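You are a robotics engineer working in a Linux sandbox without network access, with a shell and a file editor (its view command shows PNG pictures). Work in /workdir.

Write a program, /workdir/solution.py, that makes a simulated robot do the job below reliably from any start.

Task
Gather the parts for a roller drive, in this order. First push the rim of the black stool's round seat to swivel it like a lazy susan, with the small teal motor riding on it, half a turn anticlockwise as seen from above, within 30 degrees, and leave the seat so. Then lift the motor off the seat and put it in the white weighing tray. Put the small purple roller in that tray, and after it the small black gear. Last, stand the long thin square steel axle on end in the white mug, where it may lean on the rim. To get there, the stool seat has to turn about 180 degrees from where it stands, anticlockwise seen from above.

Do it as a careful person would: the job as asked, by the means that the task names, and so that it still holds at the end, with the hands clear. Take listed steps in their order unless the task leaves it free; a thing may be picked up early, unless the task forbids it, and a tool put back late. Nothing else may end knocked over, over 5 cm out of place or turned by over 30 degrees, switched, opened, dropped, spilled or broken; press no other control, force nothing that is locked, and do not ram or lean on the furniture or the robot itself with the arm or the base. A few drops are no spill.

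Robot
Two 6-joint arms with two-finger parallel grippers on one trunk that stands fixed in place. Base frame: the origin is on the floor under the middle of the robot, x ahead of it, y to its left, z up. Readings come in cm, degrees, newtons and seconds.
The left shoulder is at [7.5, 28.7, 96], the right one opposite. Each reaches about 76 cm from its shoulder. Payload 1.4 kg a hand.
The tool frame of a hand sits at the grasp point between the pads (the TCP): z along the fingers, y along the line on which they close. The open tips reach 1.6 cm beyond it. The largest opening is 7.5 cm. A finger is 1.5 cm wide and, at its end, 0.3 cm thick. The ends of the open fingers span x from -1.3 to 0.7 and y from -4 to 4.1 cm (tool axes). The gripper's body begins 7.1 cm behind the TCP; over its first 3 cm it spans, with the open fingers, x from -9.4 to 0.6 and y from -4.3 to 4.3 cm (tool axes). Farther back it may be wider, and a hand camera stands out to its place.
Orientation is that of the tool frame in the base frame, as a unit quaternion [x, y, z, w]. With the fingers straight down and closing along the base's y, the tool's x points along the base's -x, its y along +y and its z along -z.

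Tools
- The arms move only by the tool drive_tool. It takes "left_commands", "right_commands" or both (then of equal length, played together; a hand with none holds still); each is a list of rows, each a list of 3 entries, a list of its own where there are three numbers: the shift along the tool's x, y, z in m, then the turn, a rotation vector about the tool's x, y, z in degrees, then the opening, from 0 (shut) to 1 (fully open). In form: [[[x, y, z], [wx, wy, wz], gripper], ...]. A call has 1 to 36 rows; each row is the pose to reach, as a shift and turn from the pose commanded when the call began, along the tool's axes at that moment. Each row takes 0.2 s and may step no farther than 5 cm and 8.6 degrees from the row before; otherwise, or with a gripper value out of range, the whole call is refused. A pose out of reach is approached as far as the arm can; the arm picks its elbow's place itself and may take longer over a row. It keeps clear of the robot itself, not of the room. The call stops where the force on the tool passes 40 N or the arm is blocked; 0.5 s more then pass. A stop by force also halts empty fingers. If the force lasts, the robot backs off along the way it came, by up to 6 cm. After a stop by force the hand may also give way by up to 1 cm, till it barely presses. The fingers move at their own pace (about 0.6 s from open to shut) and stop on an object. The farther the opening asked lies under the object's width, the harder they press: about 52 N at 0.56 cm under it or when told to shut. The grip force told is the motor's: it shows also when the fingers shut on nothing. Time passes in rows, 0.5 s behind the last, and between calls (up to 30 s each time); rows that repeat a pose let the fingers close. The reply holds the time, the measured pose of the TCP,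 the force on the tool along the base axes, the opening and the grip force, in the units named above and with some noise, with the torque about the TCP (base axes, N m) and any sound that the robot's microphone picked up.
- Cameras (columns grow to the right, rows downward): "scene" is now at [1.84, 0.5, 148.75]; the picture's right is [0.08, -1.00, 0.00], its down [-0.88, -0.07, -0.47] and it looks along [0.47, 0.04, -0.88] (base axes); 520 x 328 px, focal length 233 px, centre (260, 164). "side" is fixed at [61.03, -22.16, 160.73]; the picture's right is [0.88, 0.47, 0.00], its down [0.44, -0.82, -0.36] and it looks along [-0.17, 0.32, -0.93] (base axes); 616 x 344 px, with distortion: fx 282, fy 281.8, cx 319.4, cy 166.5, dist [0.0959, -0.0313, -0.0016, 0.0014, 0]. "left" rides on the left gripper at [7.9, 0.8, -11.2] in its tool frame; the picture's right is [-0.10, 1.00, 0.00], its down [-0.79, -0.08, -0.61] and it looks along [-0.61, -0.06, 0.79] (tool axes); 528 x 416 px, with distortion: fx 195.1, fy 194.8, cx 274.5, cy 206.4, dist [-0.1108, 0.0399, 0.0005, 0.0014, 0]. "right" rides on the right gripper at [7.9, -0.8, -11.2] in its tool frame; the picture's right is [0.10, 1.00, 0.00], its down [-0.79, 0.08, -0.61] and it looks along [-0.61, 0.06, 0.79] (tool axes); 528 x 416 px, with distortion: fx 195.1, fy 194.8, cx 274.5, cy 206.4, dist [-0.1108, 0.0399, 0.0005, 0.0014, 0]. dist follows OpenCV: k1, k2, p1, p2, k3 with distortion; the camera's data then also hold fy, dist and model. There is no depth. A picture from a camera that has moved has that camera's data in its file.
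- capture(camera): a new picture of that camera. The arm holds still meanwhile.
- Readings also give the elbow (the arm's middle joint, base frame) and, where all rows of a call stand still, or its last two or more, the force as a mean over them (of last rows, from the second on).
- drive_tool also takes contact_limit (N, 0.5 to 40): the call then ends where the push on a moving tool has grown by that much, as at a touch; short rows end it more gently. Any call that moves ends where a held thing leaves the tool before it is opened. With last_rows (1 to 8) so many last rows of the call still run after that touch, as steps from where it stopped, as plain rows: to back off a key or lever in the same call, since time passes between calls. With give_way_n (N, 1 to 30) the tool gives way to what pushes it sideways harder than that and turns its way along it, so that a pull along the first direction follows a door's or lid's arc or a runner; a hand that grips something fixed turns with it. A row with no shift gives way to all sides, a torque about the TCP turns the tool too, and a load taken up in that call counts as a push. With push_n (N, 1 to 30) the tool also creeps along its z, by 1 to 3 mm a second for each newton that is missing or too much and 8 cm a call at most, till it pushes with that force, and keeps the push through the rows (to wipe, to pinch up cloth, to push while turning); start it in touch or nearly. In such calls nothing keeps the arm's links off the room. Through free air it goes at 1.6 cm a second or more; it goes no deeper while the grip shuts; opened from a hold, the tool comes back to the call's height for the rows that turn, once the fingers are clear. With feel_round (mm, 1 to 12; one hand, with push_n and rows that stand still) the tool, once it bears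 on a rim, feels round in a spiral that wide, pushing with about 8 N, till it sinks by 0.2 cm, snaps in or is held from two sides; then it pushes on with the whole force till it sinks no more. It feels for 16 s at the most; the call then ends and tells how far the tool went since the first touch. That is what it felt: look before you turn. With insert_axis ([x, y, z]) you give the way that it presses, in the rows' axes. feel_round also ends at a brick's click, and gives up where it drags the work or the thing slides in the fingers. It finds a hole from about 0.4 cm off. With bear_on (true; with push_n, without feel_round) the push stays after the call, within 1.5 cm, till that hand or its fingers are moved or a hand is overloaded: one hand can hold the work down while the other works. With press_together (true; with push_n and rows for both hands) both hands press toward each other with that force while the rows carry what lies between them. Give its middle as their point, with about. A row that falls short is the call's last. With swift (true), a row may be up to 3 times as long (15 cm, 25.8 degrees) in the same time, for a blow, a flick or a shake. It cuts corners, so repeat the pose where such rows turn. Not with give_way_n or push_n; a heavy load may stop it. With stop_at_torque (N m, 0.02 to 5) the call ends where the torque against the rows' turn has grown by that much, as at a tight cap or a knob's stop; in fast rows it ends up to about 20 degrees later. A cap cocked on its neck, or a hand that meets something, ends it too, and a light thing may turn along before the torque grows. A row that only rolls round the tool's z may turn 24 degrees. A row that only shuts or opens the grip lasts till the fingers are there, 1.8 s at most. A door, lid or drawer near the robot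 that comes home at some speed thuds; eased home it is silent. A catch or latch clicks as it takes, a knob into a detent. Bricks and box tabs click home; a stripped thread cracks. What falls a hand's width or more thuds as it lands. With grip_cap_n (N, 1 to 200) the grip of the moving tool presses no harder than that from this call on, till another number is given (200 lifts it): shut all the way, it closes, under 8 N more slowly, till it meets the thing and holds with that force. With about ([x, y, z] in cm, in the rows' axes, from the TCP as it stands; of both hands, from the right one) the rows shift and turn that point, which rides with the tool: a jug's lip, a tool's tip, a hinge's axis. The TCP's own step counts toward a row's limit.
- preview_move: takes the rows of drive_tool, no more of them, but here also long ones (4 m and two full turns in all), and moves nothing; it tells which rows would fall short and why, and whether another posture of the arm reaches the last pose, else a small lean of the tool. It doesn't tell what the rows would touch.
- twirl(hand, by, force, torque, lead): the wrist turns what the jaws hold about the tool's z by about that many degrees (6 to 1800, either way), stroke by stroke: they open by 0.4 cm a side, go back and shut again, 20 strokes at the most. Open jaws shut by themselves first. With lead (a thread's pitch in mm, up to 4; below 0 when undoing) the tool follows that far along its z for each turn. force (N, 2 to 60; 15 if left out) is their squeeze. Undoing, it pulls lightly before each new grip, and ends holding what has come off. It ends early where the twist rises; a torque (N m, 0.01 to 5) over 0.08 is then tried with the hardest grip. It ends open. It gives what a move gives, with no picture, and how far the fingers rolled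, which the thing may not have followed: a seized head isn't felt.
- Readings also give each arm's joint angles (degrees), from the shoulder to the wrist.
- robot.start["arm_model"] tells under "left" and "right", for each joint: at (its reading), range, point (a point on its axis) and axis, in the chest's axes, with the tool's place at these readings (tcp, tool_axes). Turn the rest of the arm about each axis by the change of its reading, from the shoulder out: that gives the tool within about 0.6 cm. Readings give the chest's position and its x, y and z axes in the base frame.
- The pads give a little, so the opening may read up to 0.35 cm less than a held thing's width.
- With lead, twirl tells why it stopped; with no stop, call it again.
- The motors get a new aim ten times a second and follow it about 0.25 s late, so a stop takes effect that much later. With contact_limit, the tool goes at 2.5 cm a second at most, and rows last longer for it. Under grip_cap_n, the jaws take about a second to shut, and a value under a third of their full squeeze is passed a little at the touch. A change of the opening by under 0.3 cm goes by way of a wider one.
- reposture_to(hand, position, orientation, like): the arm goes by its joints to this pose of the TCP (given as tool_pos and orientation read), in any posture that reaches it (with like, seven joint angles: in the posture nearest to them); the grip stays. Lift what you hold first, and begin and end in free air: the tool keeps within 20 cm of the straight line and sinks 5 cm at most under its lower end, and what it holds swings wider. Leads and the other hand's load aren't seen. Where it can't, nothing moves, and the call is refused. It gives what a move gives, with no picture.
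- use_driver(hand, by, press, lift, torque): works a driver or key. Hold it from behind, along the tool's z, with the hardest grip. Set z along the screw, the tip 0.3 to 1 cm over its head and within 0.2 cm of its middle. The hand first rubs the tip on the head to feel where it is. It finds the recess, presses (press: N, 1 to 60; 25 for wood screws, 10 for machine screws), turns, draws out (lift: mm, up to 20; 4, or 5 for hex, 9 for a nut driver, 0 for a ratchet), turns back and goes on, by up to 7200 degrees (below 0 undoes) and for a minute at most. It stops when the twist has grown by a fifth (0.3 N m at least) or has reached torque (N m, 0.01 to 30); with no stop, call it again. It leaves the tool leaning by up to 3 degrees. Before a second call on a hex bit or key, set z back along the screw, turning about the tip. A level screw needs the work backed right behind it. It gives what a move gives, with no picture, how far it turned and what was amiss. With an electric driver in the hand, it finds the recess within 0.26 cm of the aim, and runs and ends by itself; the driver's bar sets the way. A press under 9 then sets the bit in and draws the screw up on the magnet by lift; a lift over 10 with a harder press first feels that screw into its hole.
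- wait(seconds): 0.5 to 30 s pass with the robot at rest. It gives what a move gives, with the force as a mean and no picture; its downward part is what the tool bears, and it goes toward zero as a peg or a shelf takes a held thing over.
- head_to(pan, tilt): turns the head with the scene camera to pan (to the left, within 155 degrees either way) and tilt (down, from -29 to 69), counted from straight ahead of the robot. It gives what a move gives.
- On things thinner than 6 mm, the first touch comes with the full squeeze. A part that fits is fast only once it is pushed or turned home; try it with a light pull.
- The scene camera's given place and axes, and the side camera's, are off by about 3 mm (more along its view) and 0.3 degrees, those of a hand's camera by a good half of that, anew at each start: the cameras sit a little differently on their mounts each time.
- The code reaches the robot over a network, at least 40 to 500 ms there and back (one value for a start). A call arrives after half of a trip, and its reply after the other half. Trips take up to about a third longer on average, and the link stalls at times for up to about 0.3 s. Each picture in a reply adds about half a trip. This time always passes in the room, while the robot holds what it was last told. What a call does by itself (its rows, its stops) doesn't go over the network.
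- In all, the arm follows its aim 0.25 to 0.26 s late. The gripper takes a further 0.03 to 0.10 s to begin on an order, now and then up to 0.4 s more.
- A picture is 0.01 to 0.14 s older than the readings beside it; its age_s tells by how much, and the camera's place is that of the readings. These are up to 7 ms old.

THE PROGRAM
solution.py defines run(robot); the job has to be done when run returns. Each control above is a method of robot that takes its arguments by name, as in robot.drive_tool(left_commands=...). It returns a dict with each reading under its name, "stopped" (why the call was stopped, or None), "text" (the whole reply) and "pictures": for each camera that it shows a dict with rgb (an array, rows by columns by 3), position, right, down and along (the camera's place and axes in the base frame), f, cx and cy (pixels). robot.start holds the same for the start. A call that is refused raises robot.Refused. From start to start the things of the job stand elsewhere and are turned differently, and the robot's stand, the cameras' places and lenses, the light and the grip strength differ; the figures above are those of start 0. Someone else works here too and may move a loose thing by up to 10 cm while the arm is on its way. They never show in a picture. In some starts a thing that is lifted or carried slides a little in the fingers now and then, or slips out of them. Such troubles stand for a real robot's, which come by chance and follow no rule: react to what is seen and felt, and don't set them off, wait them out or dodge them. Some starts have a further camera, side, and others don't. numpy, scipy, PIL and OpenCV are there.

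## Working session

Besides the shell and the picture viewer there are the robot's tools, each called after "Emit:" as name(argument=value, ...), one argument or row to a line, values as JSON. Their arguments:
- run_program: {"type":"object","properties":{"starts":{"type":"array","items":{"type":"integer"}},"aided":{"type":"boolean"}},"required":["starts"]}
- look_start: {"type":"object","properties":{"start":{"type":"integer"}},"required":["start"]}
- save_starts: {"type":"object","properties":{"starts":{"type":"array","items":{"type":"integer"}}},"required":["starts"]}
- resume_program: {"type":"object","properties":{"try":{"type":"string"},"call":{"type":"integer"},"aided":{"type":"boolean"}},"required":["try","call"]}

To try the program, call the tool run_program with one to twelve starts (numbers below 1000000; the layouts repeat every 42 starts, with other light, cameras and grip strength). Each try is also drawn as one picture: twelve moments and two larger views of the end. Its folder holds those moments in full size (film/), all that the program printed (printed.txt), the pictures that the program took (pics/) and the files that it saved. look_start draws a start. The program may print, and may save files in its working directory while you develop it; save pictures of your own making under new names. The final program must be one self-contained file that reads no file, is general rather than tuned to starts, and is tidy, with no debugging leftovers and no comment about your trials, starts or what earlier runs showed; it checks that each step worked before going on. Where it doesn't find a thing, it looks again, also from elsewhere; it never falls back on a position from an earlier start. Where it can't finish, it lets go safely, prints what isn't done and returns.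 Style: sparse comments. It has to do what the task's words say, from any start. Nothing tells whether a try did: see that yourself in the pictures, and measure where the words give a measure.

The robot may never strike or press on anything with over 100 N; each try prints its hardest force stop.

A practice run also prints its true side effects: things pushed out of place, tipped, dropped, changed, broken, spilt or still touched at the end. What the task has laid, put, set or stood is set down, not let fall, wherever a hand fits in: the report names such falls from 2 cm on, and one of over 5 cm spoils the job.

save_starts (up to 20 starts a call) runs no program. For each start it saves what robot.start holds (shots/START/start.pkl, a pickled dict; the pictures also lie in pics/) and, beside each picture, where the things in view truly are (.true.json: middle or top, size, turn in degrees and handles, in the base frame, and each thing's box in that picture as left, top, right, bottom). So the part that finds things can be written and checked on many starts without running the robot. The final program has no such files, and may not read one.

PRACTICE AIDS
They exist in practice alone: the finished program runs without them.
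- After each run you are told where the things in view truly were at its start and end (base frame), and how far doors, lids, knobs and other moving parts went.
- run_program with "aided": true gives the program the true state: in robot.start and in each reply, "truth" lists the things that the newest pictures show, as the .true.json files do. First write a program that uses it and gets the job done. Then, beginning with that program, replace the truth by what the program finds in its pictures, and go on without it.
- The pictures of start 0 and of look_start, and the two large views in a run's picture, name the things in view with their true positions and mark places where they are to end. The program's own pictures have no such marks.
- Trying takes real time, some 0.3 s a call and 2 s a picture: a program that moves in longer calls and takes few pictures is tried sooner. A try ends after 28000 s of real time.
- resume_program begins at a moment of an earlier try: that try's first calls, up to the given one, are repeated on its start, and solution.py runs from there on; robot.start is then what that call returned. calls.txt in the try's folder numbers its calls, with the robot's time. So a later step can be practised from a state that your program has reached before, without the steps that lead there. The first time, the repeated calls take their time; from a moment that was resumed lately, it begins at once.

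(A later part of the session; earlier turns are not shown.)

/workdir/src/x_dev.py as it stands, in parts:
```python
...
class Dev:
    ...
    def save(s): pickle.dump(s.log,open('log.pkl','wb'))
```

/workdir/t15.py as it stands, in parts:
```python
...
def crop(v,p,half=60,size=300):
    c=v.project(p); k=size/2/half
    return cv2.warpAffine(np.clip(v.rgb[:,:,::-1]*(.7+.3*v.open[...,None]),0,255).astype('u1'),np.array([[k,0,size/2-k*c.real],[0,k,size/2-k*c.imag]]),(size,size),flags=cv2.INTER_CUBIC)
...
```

View /workdir/v/m.png

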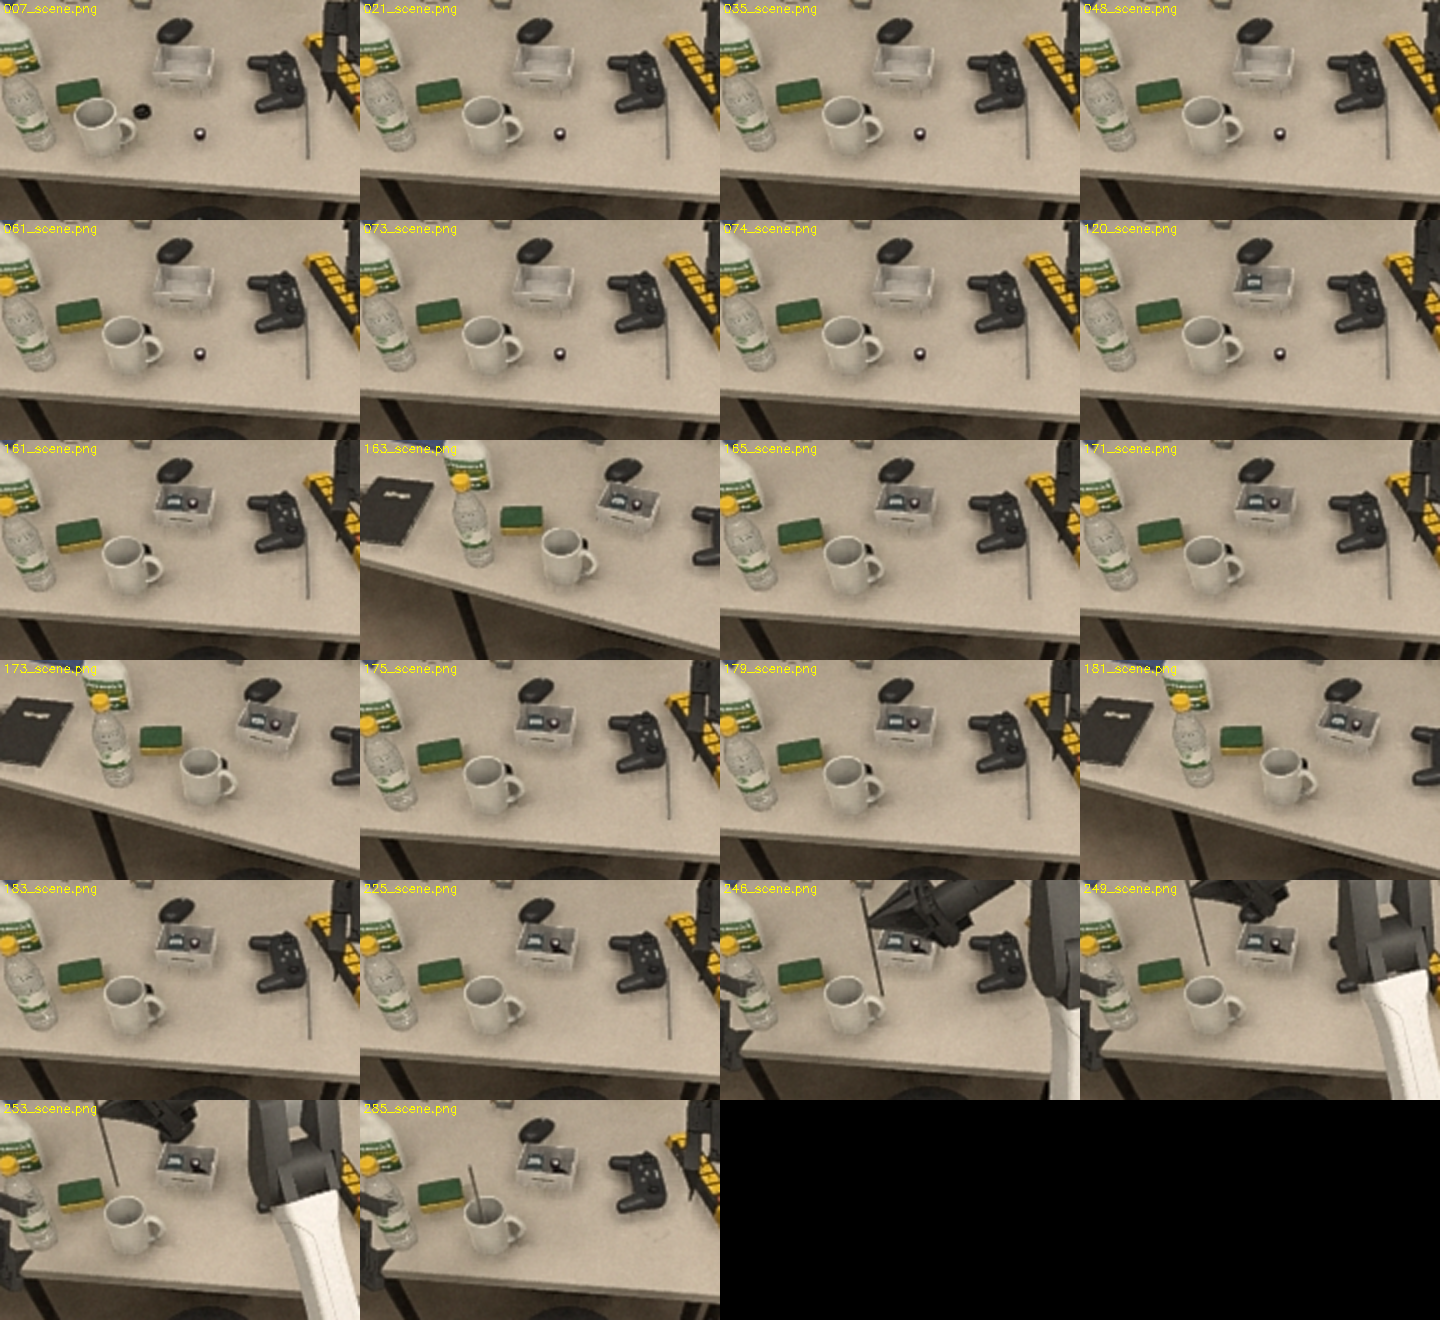

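Emit:
run_program(
  starts=[1024,1025,1026,1027,1028,1029,1030,1031,1032,1033,1034,1035],
)

```text
start 1024: the program ran to its end; ended at 727 s after 264 calls; force stops 1, the hardest at 40 N; side effects: none; picture: runs/027_start1024/film.png
truly, at the start (base frame, cm): stool seat middle [45.0, 0.0, 46.3], turned to -0.0 degrees (shut 0.0, open 360.0); spare motor middle [43.1, -5.0, 51.1], turned 42.0 degrees; weighing tray middle [72.7, 3.0, 76.2], turned -95.0 degrees; roller middle [56.9, 1.2, 75.0], turned -84.0 degrees; small spur gear middle [55.5, 7.7, 74.6], turned -1.0 degrees; square axle middle [67.1, -20.0, 74.3], turned 0.0 degrees; mug middle [69.5, 15.3, 78.7], turned 0.0 degrees; lid middle [57.0, 35.0, 95.0], turned -90.0 degrees; water bottle middle [57.0, 35.0, 84.6], turned -90.0 degrees
truly, at the end (base frame, cm): stool seat middle [45.0, 0.0, 46.3], turned to 171.1 degrees (shut 0.0, open 360.0); spare motor middle [73.0, 0.5, 75.9], turned -112.0 degrees; weighing tray middle [72.5, 3.1, 76.2], turned -96.0 degrees; roller middle [73.4, 4.0, 75.5], turned 51.0 degrees; small spur gear middle [70.5, 5.5, 74.9], turned 56.0 degrees; square axle middle [65.9, 17.4, 83.0], turned 133.0 degrees; mug middle [69.5, 15.3, 78.7], turned 0.0 degrees; lid middle [57.0, 35.0, 95.0], turned -90.0 degrees; hood flap middle [59.8, -65.2, 113.0], turned to 0.0 degrees (shut 0.0, open -75.0); water bottle middle [57.0, 35.0, 84.6], turned -90.0 degrees
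truly, parts that move: stool seat turns from 0 (shut) to 360 (open) degrees: -0 at the start, -0 to 171.2 on the way, 171.1 at the end; hood flap turns from 0 (shut) to -75 (open) degrees: 0 at the start, 0 to 0 on the way, 0 at the end; surface cleaner trigger turns from 0 (shut) to 20 (open) degrees: -0 at the start, -0 to -0 on the way, -0 at the end; omni wheel turns from 0 (shut) to 360 (open) degrees: 0 at the start, 0 to 0 on the way, 0 at the end; rear clamp turns from -40 (shut) to 0 (open) degrees: 0 at the start, 0 to 0 on the way, 0 at the end; omni wheel turns from 0 (shut) to 360 (open) degrees: 0 at the start, 0 to 0 on the way, 0 at the end; air vent button slides from 0 (shut) to 2 (open) mm: -0 at the start, -0 to -0 on the way, -0 at the end; lift stick turns from -24 (shut) to 24 (open) degrees: -0 at the start, -0 to -0 on the way, 0 at the end
Done.

start 1025: the program ran to its end; ended at 607 s after 254 calls; force stops 0; side effects: none; picture: runs/027_start1025/film.png
truly, at the start (base frame, cm): stool seat middle [45.0, 0.0, 46.3], turned to -0.0 degrees (shut 0.0, open 360.0); spare motor middle [46.8, 8.3, 51.1], turned -106.0 degrees; weighing tray middle [71.0, 4.2, 76.2], turned 139.0 degrees; roller middle [59.4, -13.4, 75.0], turned -68.0 degrees; small spur gear middle [56.4, -5.8, 74.6], turned -125.0 degrees; square axle middle [67.1, -20.0, 74.3], turned 0.0 degrees; mug middle [55.4, 21.5, 78.7], turned 118.0 degrees; water bottle middle [57.0, 35.0, 84.6], turned -90.0 degrees
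truly, at the end (base frame, cm): stool seat middle [45.0, 0.0, 46.3], turned to 183.5 degrees (shut 0.0, open 360.0); spare motor middle [72.7, 3.0, 75.9], turned 105.0 degrees; weighing tray middle [70.6, 4.4, 76.2], turned 140.0 degrees; roller middle [69.4, 7.6, 75.3], turned -123.0 degrees; small spur gear middle [67.4, 4.9, 74.9], turned -98.0 degrees; square axle middle [59.3, 18.4, 84.6], turned -38.0 degrees; mug middle [55.4, 21.5, 78.7], turned 118.0 degrees; lid middle [57.0, 35.0, 95.0], turned -90.0 degrees; hood flap middle [59.8, -65.2, 113.0], turned to 0.0 degrees (shut 0.0, open -75.0); water bottle middle [57.0, 35.0, 84.6], turned -90.0 degrees
truly, parts that move: stool seat turns from 0 (shut) to 360 (open) degrees: -0 at the start, -0 to 183.5 on the way, 183.5 at the end; hood flap turns from 0 (shut) to -75 (open) degrees: 0 at the start, 0 to 0 on the way, 0 at the end; omni wheel turns from 0 (shut) to 360 (open) degrees: 0 at the start, 0 to 0 on the way, 0 at the end; rear clamp turns from -40 (shut) to 0 (open) degrees: 0 at the start, 0 to 0 on the way, 0 at the end; omni wheel turns from 0 (shut) to 360 (open) degrees: 0 at the start, 0 to 0 on the way, 0 at the end; tank valve turns from 0 (shut) to 10 (open) degrees: 0 at the start, 0 to 0 on the way, 0 at the end; omni wheel turns from 0 (shut) to 360 (open) degrees: 0 at the start, 0 to 0 on the way, 0 at the end; omni wheel turns from 0 (shut) to 360 (open) degrees: 0 at the start, 0 to 0 on the way, 0 at the end
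Done.

start 1026: the program ran to its end; ended at 632 s after 263 calls; force stops 0; side effects: none; picture: runs/027_start1026/film.png
truly, at the start (base frame, cm): stool seat middle [45.0, 0.0, 46.3], turned to 0.0 degrees (shut 0.0, open 360.0); spare motor middle [46.9, 4.7, 51.1], turned 107.0 degrees; weighing tray middle [73.5, 4.9, 76.2], turned 76.0 degrees; roller middle [51.5, -7.4, 75.0], turned 144.0 degrees; small spur gear middle [55.8, 0.7, 74.6], turned 81.0 degrees; square axle middle [67.1, -20.0, 74.3], turned 0.0 degrees; mug middle [67.4, 17.7, 78.7], turned 5.0 degrees; lid middle [57.0, 35.0, 95.0], turned -90.0 degrees
truly, at the end (base frame, cm): stool seat middle [45.0, 0.0, 46.3], turned to 184.4 degrees (shut 0.0, open 360.0); spare motor middle [73.4, 2.5, 75.9], turned -105.0 degrees; weighing tray middle [73.5, 4.9, 76.2], turned 77.0 degrees; roller middle [74.5, 7.8, 75.6], turned -50.0 degrees; small spur gear middle [70.5, 8.0, 76.3], turned 75.0 degrees; square axle middle [68.2, 16.4, 83.0], turned -33.0 degrees; mug middle [67.4, 17.8, 78.7], turned 5.0 degrees; lid middle [57.0, 35.0, 95.0], turned -90.0 degrees; hood flap middle [59.8, -65.2, 113.0], turned to 0.0 degrees (shut 0.0, open -75.0); water bottle middle [57.0, 35.0, 84.6], turned -90.0 degrees
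truly, parts that move: stool seat turns from 0 (shut) to 360 (open) degrees: 0 at the start, 0 to 184.4 on the way, 184.4 at the end; hood flap turns from 0 (shut) to -75 (open) degrees: 0 at the start, 0 to 0 on the way, 0 at the end; lift stick turns from -24 (shut) to 24 (open) degrees: -0 at the start, -0 to -0 on the way, -0 at the end; claw button slides from 0 (shut) to 2 (open) mm: -0 at the start, -0 to -0 on the way, -0 at the end; controller power button slides from 0 (shut) to 2 (open) mm: -0 at the start, -0 to -0 on the way, -0 at the end; conveyor button slides from 0 (shut) to 2 (open) mm: -0 at the start, -0 to -0 on the way, -0 at the end; omni wheel turns from 0 (shut) to 360 (open) degrees: 0 at the start, 0 to 0 on the way, 0 at the end; rear clamp turns from -40 (shut) to 0 (open) degrees: 0 at the start, 0 to 0 on the way, 0 at the end
Setback: the fingers missed the roller
Done.

start 1027: the program ran to its end; ended at 772 s after 262 calls; force stops 0; side effects: none; picture: runs/027_start1027/film.png
truly, at the start (base frame, cm): stool seat middle [45.0, 0.0, 46.3], turned to -0.0 degrees (shut 0.0, open 360.0); spare motor middle [47.7, -10.6, 51.1], turned -63.0 degrees; weighing tray middle [73.9, 2.8, 76.2], turned 84.0 degrees; roller middle [54.8, -2.7, 75.0], turned 61.0 degrees; small spur gear middle [58.4, 6.1, 74.6], turned -49.0 degrees; square axle middle [67.1, -20.0, 74.3], turned 0.0 degrees; mug middle [55.4, 20.4, 78.7], turned 14.0 degrees; lid middle [57.0, 35.0, 95.0], turned -90.0 degrees; water bottle middle [57.0, 35.0, 84.6], turned -90.0 degrees
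truly, at the end (base frame, cm): stool seat middle [45.0, 0.0, 46.3], turned to 175.5 degrees (shut 0.0, open 360.0); spare motor middle [74.0, -0.6, 75.9], turned 100.0 degrees; weighing tray middle [73.7, 2.6, 76.2], turned 86.0 degrees; roller middle [73.0, 3.0, 75.3], turned 55.0 degrees; small spur gear middle [76.2, 5.0, 74.9], turned -53.0 degrees; square axle middle [55.3, 19.6, 84.8], turned -88.0 degrees; mug middle [55.4, 20.4, 78.7], turned 14.0 degrees; lid middle [57.0, 35.0, 95.0], turned -90.0 degrees; water bottle middle [57.0, 35.0, 84.6], turned -90.0 degrees; hood flap middle [59.8, -65.2, 113.0], turned to 0.0 degrees (shut 0.0, open -75.0)
truly, parts that move: stool seat turns from 0 (shut) to 360 (open) degrees: -0 at the start, -0.1 to 175.5 on the way, 175.5 at the end; hood flap turns from 0 (shut) to -75 (open) degrees: 0 at the start, 0 to 0 on the way, 0 at the end; lift stick turns from -24 (shut) to 24 (open) degrees: -0 at the start, -0.1 to -0 on the way, -0.1 at the end; claw button slides from 0 (shut) to 2 (open) mm: -0 at the start, -0 to -0 on the way, -0 at the end; controller power button slides from 0 (shut) to 2 (open) mm: -0 at the start, -0 to -0 on the way, -0 at the end; conveyor button slides from 0 (shut) to 2 (open) mm: -0 at the start, -0 to -0 on the way, -0 at the end; drive stick turns from -24 (shut) to 24 (open) degrees: 0 at the start, 0 to 0 on the way, 0 at the end; omni wheel turns from 0 (shut) to 360 (open) degrees: 0 at the start, 0 to 0 on the way, 0 at the end
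Done.

start 1028: the program ran to its end; ended at 634 s after 254 calls; force stops 0; side effects: none; picture: runs/027_start1028/film.png
truly, at the start (base frame, cm): stool seat middle [50.0, -5.0, 46.3], turned to -0.0 degrees (shut 0.0, open 360.0); spare motor middle [51.5, 6.0, 51.1], turned 143.0 degrees; weighing tray middle [73.5, 0.0, 76.2], turned 34.0 degrees; roller middle [65.0, -20.0, 75.0], turned -4.0 degrees; small spur gear middle [57.6, 12.4, 74.6], turned -151.0 degrees; square axle middle [72.1, -25.0, 74.3], turned 0.0 degrees; mug middle [71.8, 15.0, 78.7], turned 0.0 degrees; lid middle [62.0, 30.0, 95.0], turned -90.0 degrees
truly, at the end (base frame, cm): stool seat middle [50.0, -5.0, 46.3], turned to 179.2 degrees (shut 0.0, open 360.0); spare motor middle [74.7, 1.8, 75.9], turned -97.0 degrees; weighing tray middle [73.2, -0.5, 76.2], turned 33.0 degrees; roller middle [70.1, 0.5, 75.3], turned 0.0 degrees; small spur gear middle [72.3, -3.4, 74.9], turned -176.0 degrees; square axle middle [72.6, 13.9, 83.0], turned -14.0 degrees; mug middle [71.8, 15.0, 78.7], turned 0.0 degrees; lid middle [62.0, 30.0, 95.0], turned -90.0 degrees
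truly, parts that move: stool seat turns from 0 (shut) to 360 (open) degrees: -0 at the start, -0 to 179.2 on the way, 179.2 at the end; hood flap turns from 0 (shut) to -75 (open) degrees: 0 at the start, 0 to 0 on the way, 0 at the end; omni wheel turns from 0 (shut) to 360 (open) degrees: 0 at the start, 0 to 0 on the way, 0 at the end; rear clamp turns from -40 (shut) to 0 (open) degrees: 0 at the start, 0 to 0 on the way, 0 at the end; surface cleaner trigger turns from 0 (shut) to 20 (open) degrees: -0 at the start, -0 to -0 on the way, -0 at the end; lift stick turns from -24 (shut) to 24 (open) degrees: -0 at the start, -0 to -0 on the way, 0 at the end; claw button slides from 0 (shut) to 2 (open) mm: -0 at the start, -0 to -0 on the way, -0 at the end; power strip switch turns from -9 (shut) to 9 (open) degrees: -9 at the start, -9 to -9 on the way, -9 at the end
Done.

start 1029: the program ran to its end; ended at 592 s after 259 calls; force stops 0; side effects: none; picture: runs/027_start1029/film.png
truly, at the start (base frame, cm): stool seat middle [45.0, 0.0, 46.3], turned to -0.0 degrees (shut 0.0, open 360.0); spare motor middle [45.1, 8.2, 51.1], turned 84.0 degrees; weighing tray middle [75.1, 8.2, 76.2], turned 3.0 degrees; roller middle [59.0, -4.3, 75.0], turned 72.0 degrees; small spur gear middle [64.9, 3.0, 74.6], turned -107.0 degrees; square axle middle [67.1, -20.0, 74.3], turned 0.0 degrees; mug middle [58.8, 22.8, 78.7], turned -90.0 degrees; lid middle [57.0, 35.0, 95.0], turned -90.0 degrees; water bottle middle [57.0, 35.0, 84.6], turned -90.0 degrees
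truly, at the end (base frame, cm): stool seat middle [45.0, 0.0, 46.3], turned to 176.2 degrees (shut 0.0, open 360.0); spare motor middle [74.6, 5.4, 75.9], turned -88.0 degrees; weighing tray middle [74.8, 7.9, 76.2], turned 1.0 degrees; roller middle [72.1, 10.1, 75.3], turned 93.0 degrees; small spur gear middle [77.1, 9.8, 74.9], turned -173.0 degrees; square axle middle [58.4, 21.8, 83.0], turned -105.0 degrees; mug middle [58.8, 22.8, 78.7], turned -90.0 degrees; lid middle [57.0, 35.0, 95.0], turned -90.0 degrees; water bottle middle [57.0, 35.0, 84.6], turned -90.0 degrees; hood flap middle [59.8, -65.2, 113.0], turned to 0.0 degrees (shut 0.0, open -75.0)
truly, parts that move: stool seat turns from 0 (shut) to 360 (open) degrees: -0 at the start, -0 to 176.2 on the way, 176.2 at the end; hood flap turns from 0 (shut) to -75 (open) degrees: 0 at the start, 0 to 0 on the way, 0 at the end; lift stick turns from -24 (shut) to 24 (open) degrees: -0 at the start, -0 to -0 on the way, -0 at the end; claw button slides from 0 (shut) to 2 (open) mm: -0 at the start, -0 to -0 on the way, -0 at the end; controller power button slides from 0 (shut) to 2 (open) mm: -0 at the start, -0 to -0 on the way, -0 at the end; conveyor button slides from 0 (shut) to 2 (open) mm: -0 at the start, -0 to -0 on the way, -0 at the end; omni wheel turns from 0 (shut) to 360 (open) degrees: 0 at the start, 0 to 0 on the way, 0 at the end; rear clamp turns from -40 (shut) to 0 (open) degrees: 0 at the start, 0 to 0 on the way, 0 at the end
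Setback: the gear did not show where it was expected
Done.

start 1030: the program ran to its end; ended at 581 s after 247 calls; force stops 0; side effects: none; picture: runs/027_start1030/film.png
truly, at the start (base frame, cm): stool seat middle [50.0, 5.0, 46.3], turned to -0.0 degrees (shut 0.0, open 360.0); spare motor middle [56.5, 3.3, 51.1], turned 123.0 degrees; weighing tray middle [78.2, 8.7, 76.2], turned -13.0 degrees; roller middle [66.2, 2.7, 75.0], turned 86.0 degrees; small spur gear middle [58.3, 9.7, 74.6], turned -128.0 degrees; square axle middle [72.1, -15.0, 74.3], turned 0.0 degrees; mug middle [67.7, 20.5, 78.7], turned 179.0 degrees; lid middle [62.0, 40.0, 95.0], turned -90.0 degrees
truly, at the end (base frame, cm): stool seat middle [50.0, 5.0, 46.3], turned to 182.5 degrees (shut 0.0, open 360.0); spare motor middle [75.9, 8.6, 75.9], turned -111.0 degrees; weighing tray middle [78.1, 9.0, 76.2], turned -14.0 degrees; roller middle [78.2, 12.2, 75.3], turned 123.0 degrees; small spur gear middle [75.7, 9.2, 78.2], turned -86.0 degrees; square axle middle [67.9, 22.9, 83.1], turned 131.0 degrees; mug middle [67.7, 20.5, 78.7], turned 179.0 degrees; lid middle [62.0, 40.0, 95.0], turned -90.0 degrees
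truly, parts that move: stool seat turns from 0 (shut) to 360 (open) degrees: -0 at the start, -0 to 182.5 on the way, 182.5 at the end; omni wheel turns from 0 (shut) to 360 (open) degrees: 0 at the start, 0 to 0 on the way, 0 at the end; rear clamp turns from -40 (shut) to 0 (open) degrees: 0 at the start, 0 to 0 on the way, 0 at the end; tank valve turns from 0 (shut) to 10 (open) degrees: 0 at the start, 0 to 0 on the way, 0 at the end; hood flap turns from 0 (shut) to -75 (open) degrees: 0 at the start, 0 to 0 on the way, 0 at the end; omni wheel turns from 0 (shut) to 360 (open) degrees: 0 at the start, 0 to 0 on the way, 0 at the end; lift stick turns from -24 (shut) to 24 (open) degrees: -0 at the start, -0 to -0 on the way, -0 at the end; claw button slides from 0 (shut) to 2 (open) mm: -0 at the start, -0 to -0 on the way, -0 at the end
Done.

start 1031: the program ran to its end; ended at 696 s after 230 calls; force stops 0; side effects: none; picture: runs/027_start1031/film.png
truly, at the start (base frame, cm): stool seat middle [50.0, -5.0, 46.3], turned to -0.0 degrees (shut 0.0, open 360.0); spare motor middle [54.2, -15.1, 51.1], turned 72.0 degrees; weighing tray middle [75.2, 0.5, 76.2], turned -19.0 degrees; roller middle [56.7, -8.9, 75.0], turned 166.0 degrees; small spur gear middle [58.3, 14.2, 74.6], turned 86.0 degrees; square axle middle [72.1, -25.0, 74.3], turned 0.0 degrees; mug middle [71.8, 15.0, 78.7], turned 0.0 degrees; lid middle [62.0, 30.0, 95.0], turned -90.0 degrees
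truly, at the end (base frame, cm): stool seat middle [50.0, -5.0, 46.3], turned to 178.1 degrees (shut 0.0, open 360.0); spare motor middle [73.7, -0.4, 75.9], turned -110.0 degrees; weighing tray middle [75.2, 0.4, 76.2], turned -18.0 degrees; roller middle [78.4, 2.6, 75.6], turned -108.0 degrees; small spur gear middle [72.3, 3.9, 76.3], turned 1.0 degrees; square axle middle [67.7, 16.6, 83.0], turned 145.0 degrees; mug middle [71.8, 15.0, 78.7], turned 0.0 degrees; lid middle [62.0, 30.0, 95.0], turned -90.0 degrees
truly, parts that move: stool seat turns from 0 (shut) to 360 (open) degrees: -0 at the start, -0 to 178.1 on the way, 178.1 at the end; hood flap turns from 0 (shut) to -75 (open) degrees: 0 at the start, 0 to 0 on the way, 0 at the end; omni wheel turns from 0 (shut) to 360 (open) degrees: 0 at the start, 0 to 0 on the way, 0 at the end; rear clamp turns from -40 (shut) to 0 (open) degrees: 0 at the start, 0 to 0 on the way, 0 at the end; surface cleaner trigger turns from 0 (shut) to 20 (open) degrees: -0 at the start, -0 to -0 on the way, -0 at the end; lift stick turns from -24 (shut) to 24 (open) degrees: -0 at the start, -0 to -0 on the way, -0 at the end; claw button slides from 0 (shut) to 2 (open) mm: -0 at the start, -0 to -0 on the way, -0 at the end; power strip switch turns from -9 (shut) to 9 (open) degrees: -9 at the start, -9 to -9 on the way, -9 at the end
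Done.

start 1032: the program ran to its end; ended at 687 s after 277 calls; force stops 0; side effects: none; picture: runs/027_start1032/film.png
truly, at the start (base frame, cm): stool seat middle [45.0, 5.0, 46.3], turned to 0.0 degrees (shut 0.0, open 360.0); spare motor middle [56.7, 4.9, 51.1], turned -14.0 degrees; weighing tray middle [75.8, 10.0, 76.2], turned -180.0 degrees; roller middle [60.0, -1.3, 75.0], turned -119.0 degrees; small spur gear middle [64.6, 5.6, 74.6], turned -71.0 degrees; square axle middle [67.1, -15.0, 74.3], turned 0.0 degrees; mug middle [71.6, 20.9, 78.7], turned -170.0 degrees; lid middle [57.0, 40.0, 95.0], turned -90.0 degrees
truly, at the end (base frame, cm): stool seat middle [45.0, 5.0, 46.3], turned to 176.0 degrees (shut 0.0, open 360.0); spare motor middle [74.7, 8.7, 75.9], turned -93.0 degrees; weighing tray middle [75.2, 10.7, 76.2], turned -178.0 degrees; roller middle [72.3, 13.5, 75.3], turned -88.0 degrees; small spur gear middle [78.7, 12.4, 74.9], turned -72.0 degrees; square axle middle [76.0, 20.2, 83.0], turned -28.0 degrees; mug middle [71.6, 20.9, 78.7], turned -170.0 degrees; lid middle [57.0, 40.0, 95.0], turned -90.0 degrees; hood flap middle [59.8, -60.2, 113.0], turned to 0.0 degrees (shut 0.0, open -75.0); water bottle middle [57.0, 40.0, 84.6], turned -90.0 degrees
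truly, parts that move: stool seat turns from 0 (shut) to 360 (open) degrees: 0 at the start, 0 to 176 on the way, 176 at the end; hood flap turns from 0 (shut) to -75 (open) degrees: 0 at the start, 0 to 0 on the way, 0 at the end; tank valve turns from 0 (shut) to 10 (open) degrees: 0 at the start, 0 to 0 on the way, 0 at the end; power strip switch turns from -9 (shut) to 9 (open) degrees: -9 at the start, -9 to -9 on the way, -9 at the end; lift stick turns from -24 (shut) to 24 (open) degrees: -0 at the start, -0 to -0 on the way, -0 at the end; drive stick turns from -24 (shut) to 24 (open) degrees: 0 at the start, 0 to 0 on the way, 0 at the end; omni wheel turns from 0 (shut) to 360 (open) degrees: 0 at the start, 0 to 0 on the way, 0 at the end; claw button slides from 0 (shut) to 2 (open) mm: -0 at the start, -0 to -0 on the way, -0 at the end
Setback: the roller caught on the tray's rim
Done.

start 1033: the program ran to its end; ended at 629 s after 231 calls; force stops 0; side effects: none; picture: runs/027_start1033/film.png
truly, at the start (base frame, cm): stool seat middle [45.0, 0.0, 46.3], turned to -0.0 degrees (shut 0.0, open 360.0); spare motor middle [43.2, 8.3, 51.1], turned -34.0 degrees; weighing tray middle [67.9, 1.6, 76.2], turned -176.0 degrees; roller middle [55.4, 0.1, 75.0], turned 32.0 degrees; small spur gear middle [52.2, 12.6, 74.6], turned 12.0 degrees; square axle middle [67.1, -20.0, 74.3], turned 0.0 degrees; mug middle [78.5, 15.5, 78.7], turned 6.0 degrees; lid middle [57.0, 35.0, 95.0], turned -90.0 degrees
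truly, at the end (base frame, cm): stool seat middle [45.0, 0.0, 46.3], turned to 178.0 degrees (shut 0.0, open 360.0); spare motor middle [68.1, 2.8, 75.9], turned 122.0 degrees; weighing tray middle [66.4, 2.1, 76.2], turned -175.0 degrees; roller middle [63.2, 5.1, 75.3], turned 65.0 degrees; small spur gear middle [63.7, -0.3, 74.9], turned 88.0 degrees; square axle middle [73.9, 15.3, 83.1], turned 178.0 degrees; mug middle [78.5, 15.5, 78.7], turned 6.0 degrees; lid middle [57.0, 35.0, 95.0], turned -90.0 degrees; hood flap middle [59.8, -65.2, 113.0], turned to 0.0 degrees (shut 0.0, open -75.0); water bottle middle [57.0, 35.0, 84.6], turned -90.0 degrees
truly, parts that move: stool seat turns from 0 (shut) to 360 (open) degrees: -0 at the start, -0 to 178 on the way, 178 at the end; hood flap turns from 0 (shut) to -75 (open) degrees: 0 at the start, 0 to 0 on the way, 0 at the end; lift stick turns from -24 (shut) to 24 (open) degrees: -0 at the start, -0 to -0 on the way, -0 at the end; omni wheel turns from 0 (shut) to 360 (open) degrees: 0 at the start, 0 to 0 on the way, 0 at the end; rear clamp turns from -40 (shut) to 0 (open) degrees: 0 at the start, 0 to 0 on the way, 0 at the end; omni wheel turns from 0 (shut) to 360 (open) degrees: 0 at the start, 0 to 0 on the way, 0 at the end; air vent button slides from 0 (shut) to 2 (open) mm: -0 at the start, -0 to -0 on the way, -0 at the end; omni wheel turns from 0 (shut) to 360 (open) degrees: 0 at the start, 0 to 0 on the way, 0 at the end
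Done.

start 1034: the program ran to its end; ended at 642 s after 246 calls; force stops 0; side effects: none; picture: runs/027_start1034/film.png
truly, at the start (base frame, cm): stool seat middle [45.0, 0.0, 46.3], turned to 0.0 degrees (shut 0.0, open 360.0); spare motor middle [48.4, -0.3, 51.1], turned 72.0 degrees; weighing tray middle [77.1, 3.7, 76.2], turned -5.0 degrees; roller middle [61.5, -12.4, 75.0], turned 113.0 degrees; small spur gear middle [52.2, 7.0, 74.6], turned 122.0 degrees; square axle middle [67.1, -20.0, 74.3], turned 0.0 degrees; mug middle [73.1, 17.7, 78.7], turned -165.0 degrees; lid middle [57.0, 35.0, 95.0], turned -90.0 degrees; water bottle middle [57.0, 35.0, 84.6], turned -90.0 degrees
truly, at the end (base frame, cm): stool seat middle [45.0, 0.0, 46.3], turned to 175.3 degrees (shut 0.0, open 360.0); spare motor middle [74.9, 4.1, 75.9], turned -110.0 degrees; weighing tray middle [76.6, 3.1, 76.2], turned -5.0 degrees; roller middle [76.9, -0.1, 75.3], turned 32.0 degrees; small spur gear middle [73.6, 1.3, 76.3], turned 164.0 degrees; square axle middle [77.2, 16.7, 83.0], turned -30.0 degrees; mug middle [73.1, 17.7, 78.7], turned -165.0 degrees; lid middle [57.0, 35.0, 95.0], turned -90.0 degrees; hood flap middle [59.8, -65.2, 113.0], turned to 0.0 degrees (shut 0.0, open -75.0); water bottle middle [57.0, 35.0, 84.6], turned -90.0 degrees
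truly, parts that move: stool seat turns from 0 (shut) to 360 (open) degrees: 0 at the start, 0 to 175.3 on the way, 175.3 at the end; hood flap turns from 0 (shut) to -75 (open) degrees: 0 at the start, 0 to 0 on the way, 0 at the end; lift stick turns from -24 (shut) to 24 (open) degrees: -0 at the start, -0 to -0 on the way, -0 at the end; claw button slides from 0 (shut) to 2 (open) mm: -0 at the start, -0 to -0 on the way, -0 at the end; controller power button slides from 0 (shut) to 2 (open) mm: -0 at the start, -0 to -0 on the way, -0 at the end; conveyor button slides from 0 (shut) to 2 (open) mm: -0 at the start, -0 to -0 on the way, -0 at the end; omni wheel turns from 0 (shut) to 360 (open) degrees: 0 at the start, 0 to 0 on the way, 0 at the end; rear clamp turns from -40 (shut) to 0 (open) degrees: 0 at the start, 0 to 0 on the way, 0 at the end
Done.

start 1035: the program ran to its end; ended at 619 s after 240 calls; force stops 0; side effects: none; picture: runs/027_start1035/film.png
truly, at the start (base frame, cm): stool seat middle [50.0, 0.0, 46.3], turned to 0.0 degrees (shut 0.0, open 360.0); spare motor middle [53.9, -0.1, 51.1], turned -30.0 degrees; weighing tray middle [76.5, 5.9, 76.2], turned 160.0 degrees; roller middle [61.0, -0.2, 75.0], turned -66.0 degrees; small spur gear middle [57.1, 20.4, 74.6], turned -152.0 degrees; square axle middle [72.1, -20.0, 74.3], turned 0.0 degrees; mug middle [61.5, 11.2, 78.7], turned 175.0 degrees; lid middle [62.0, 35.0, 95.0], turned -90.0 degrees
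truly, at the end (base frame, cm): stool seat middle [50.0, 0.0, 46.3], turned to 178.0 degrees (shut 0.0, open 360.0); spare motor middle [77.9, 3.9, 75.9], turned 103.0 degrees; weighing tray middle [76.2, 6.0, 76.2], turned 159.0 degrees; roller middle [73.3, 4.4, 75.3], turned -38.0 degrees; small spur gear middle [77.1, 8.2, 76.3], turned 178.0 degrees; square axle middle [60.8, 12.6, 83.1], turned 151.0 degrees; mug middle [61.5, 11.4, 78.7], turned 175.0 degrees; lid middle [62.0, 35.0, 95.0], turned -90.0 degrees
truly, parts that move: stool seat turns from 0 (shut) to 360 (open) degrees: 0 at the start, -0.1 to 178 on the way, 178 at the end; omni wheel turns from 0 (shut) to 360 (open) degrees: 0 at the start, 0 to 0 on the way, 0 at the end; hood flap turns from 0 (shut) to -75 (open) degrees: 0 at the start, 0 to 0 on the way, 0 at the end; rear clamp turns from -40 (shut) to 0 (open) degrees: 0 at the start, 0 to 0 on the way, 0 at the end; tank valve turns from 0 (shut) to 10 (open) degrees: 0 at the start, 0 to 0 on the way, 0 at the end; lift stick turns from -24 (shut) to 24 (open) degrees: -0 at the start, -0 to -0 on the way, 0 at the end; claw button slides from 0 (shut) to 2 (open) mm: -0 at the start, -0 to -0 on the way, -0 at the end; controller power button slides from 0 (shut) to 2 (open) mm: -0 at the start, -0 to -0 on the way, -0 at the end
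Setback: the tray did not show where it was expected
Done.
```

```bash
cd /workdir && cmp solution.py final_v2.py && echo same && wc -l solution.py && python3 lint.py; ls runs | tail -30; ls runs/027_start1025 runs/027_start1030
```

```text
same
1849 solution.py
longest line 132 prints ['print(f"The {name} was let go in the tray, but shows neither there nor', 'print("The axle was let go in the mug, but shows neither there nor any', 'print("Setback:", why)', 'print("Not done: " + "; ".join(undone) if undone else "Done.")']
triple blank 0
025_start1002
025_start120
025_start128
025_start48
025_start58
025_start82
026_start1012
026_start1013
026_start1014
026_start1015
026_start1016
026_start1017
026_start1018
026_start1019
026_start1020
026_start1021
026_start1022
026_start1023
027_start1024
027_start1025
027_start1026
027_start1027
027_start1028
027_start1029
027_start1030
027_start1031
027_start1032
027_start1033
027_start1034
027_start1035
runs/027_start1025:
calls.txt
film
film.png
pics
printed.txt
solution.py

runs/027_start1030:
calls.txt
film
film.png
pics
printed.txt
solution.py
```

View /workdir/runs/027_start1025/film.png

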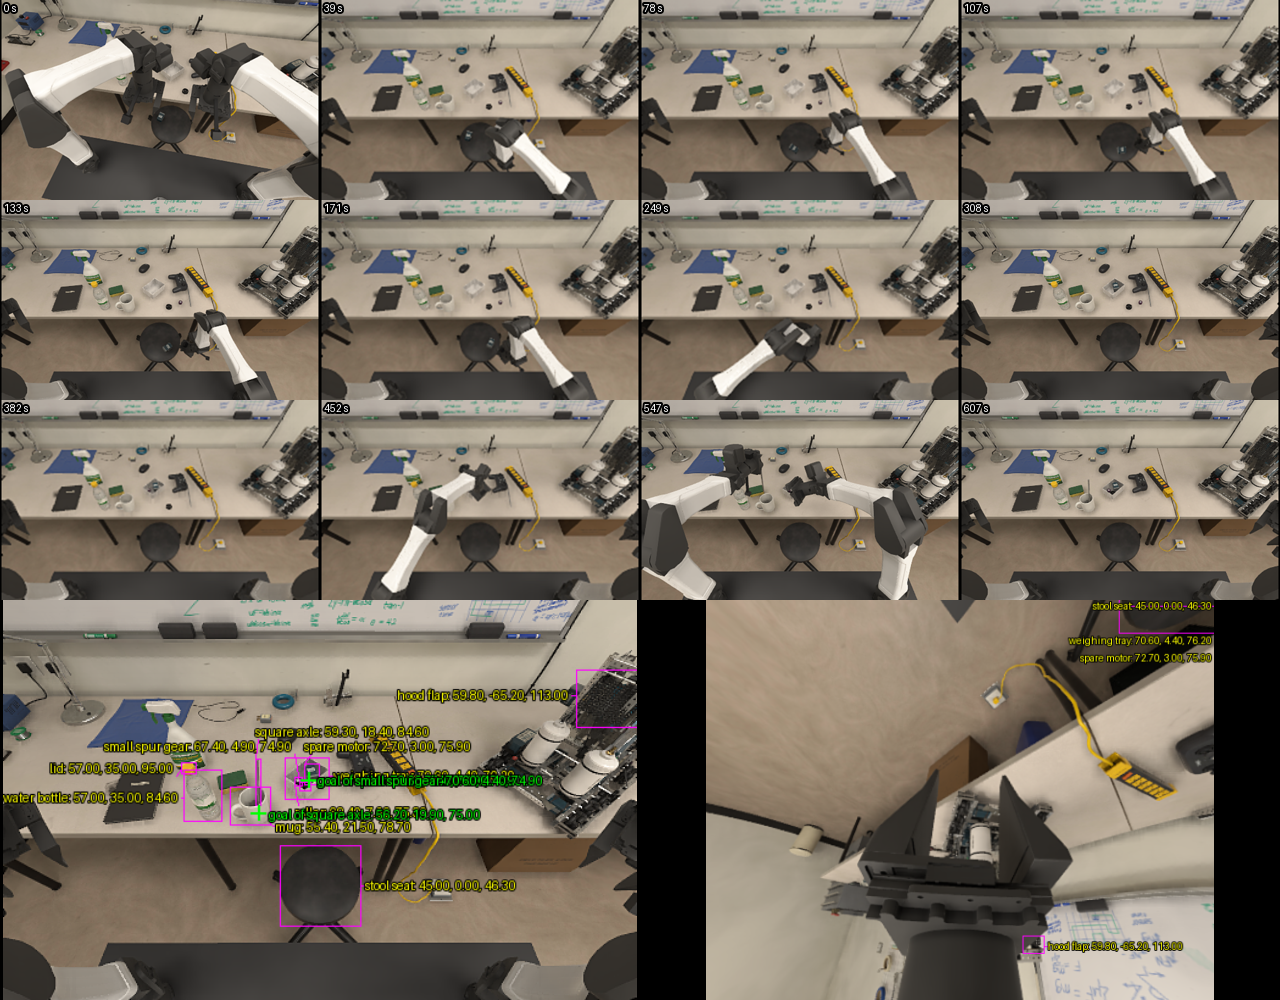

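View /workdir/runs/027_start1030/film.png

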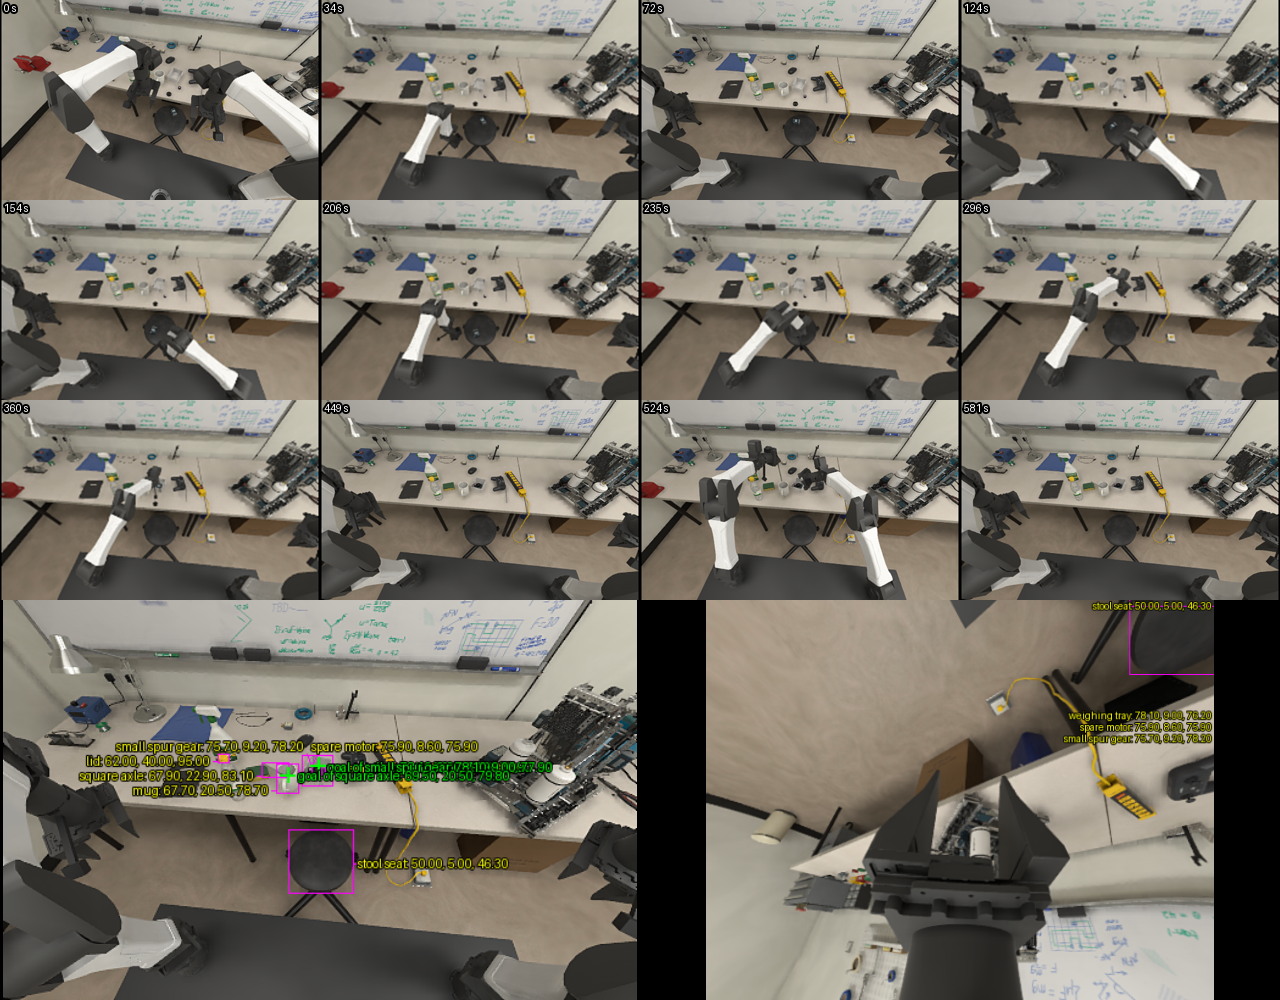

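```bash
cd /workdir && ls runs/027_start1025/film runs/027_start1025/pics | tail -30; cat runs/027_start1025/printed.txt; cat runs/027_start1030/printed.txt; python3 - <<'E'
from PIL import Image
import glob
out=Image.new('RGB',(1400,700))
for i,(s,box) in enumerate([(1025,(170,105,290,200)),(1030,(190,100,300,185))]):
    f=sorted(glob.glob(f'runs/027_start{s}/pics/*scene.png'))[-1]
    print(f)
    im=Image.open(f); print(im.size)
    f2=sorted(glob.glob(f'runs/027_start{s}/film/*'))
    print(f2[-4:])
    out.paste(im.crop(box).resize((700,560),Image.LANCZOS),(700*i,0))
out.save('/tmp/z_end.png')
E
```

```text
188_left.json
188_left.png
205_left.json
205_left.png
208_scene.json
208_scene.png
210_right.json
210_right.png
213_right.json
213_right.png
230_left.json
230_left.png
233_left.json
233_left.png
243_right.json
243_right.png
244_scene.json
244_scene.png
248_right.json
248_right.png
249_scene.json
249_scene.png
251_right.json
251_right.png
252_scene.json
252_scene.png
283_right.json
283_right.png
284_scene.json
284_scene.png
Done.
Done.
runs/027_start1025/pics/284_scene.png
(520, 328)
['runs/027_start1025/film/08_382s.png', 'runs/027_start1025/film/09_452s.png', 'runs/027_start1025/film/10_547s.png', 'runs/027_start1025/film/11_607s.png']
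runs/027_start1030/pics/275_scene.png
(520, 328)
['runs/027_start1030/film/08_360s.png', 'runs/027_start1030/film/09_449s.png', 'runs/027_start1030/film/10_524s.png', 'runs/027_start1030/film/11_581s.png']
```

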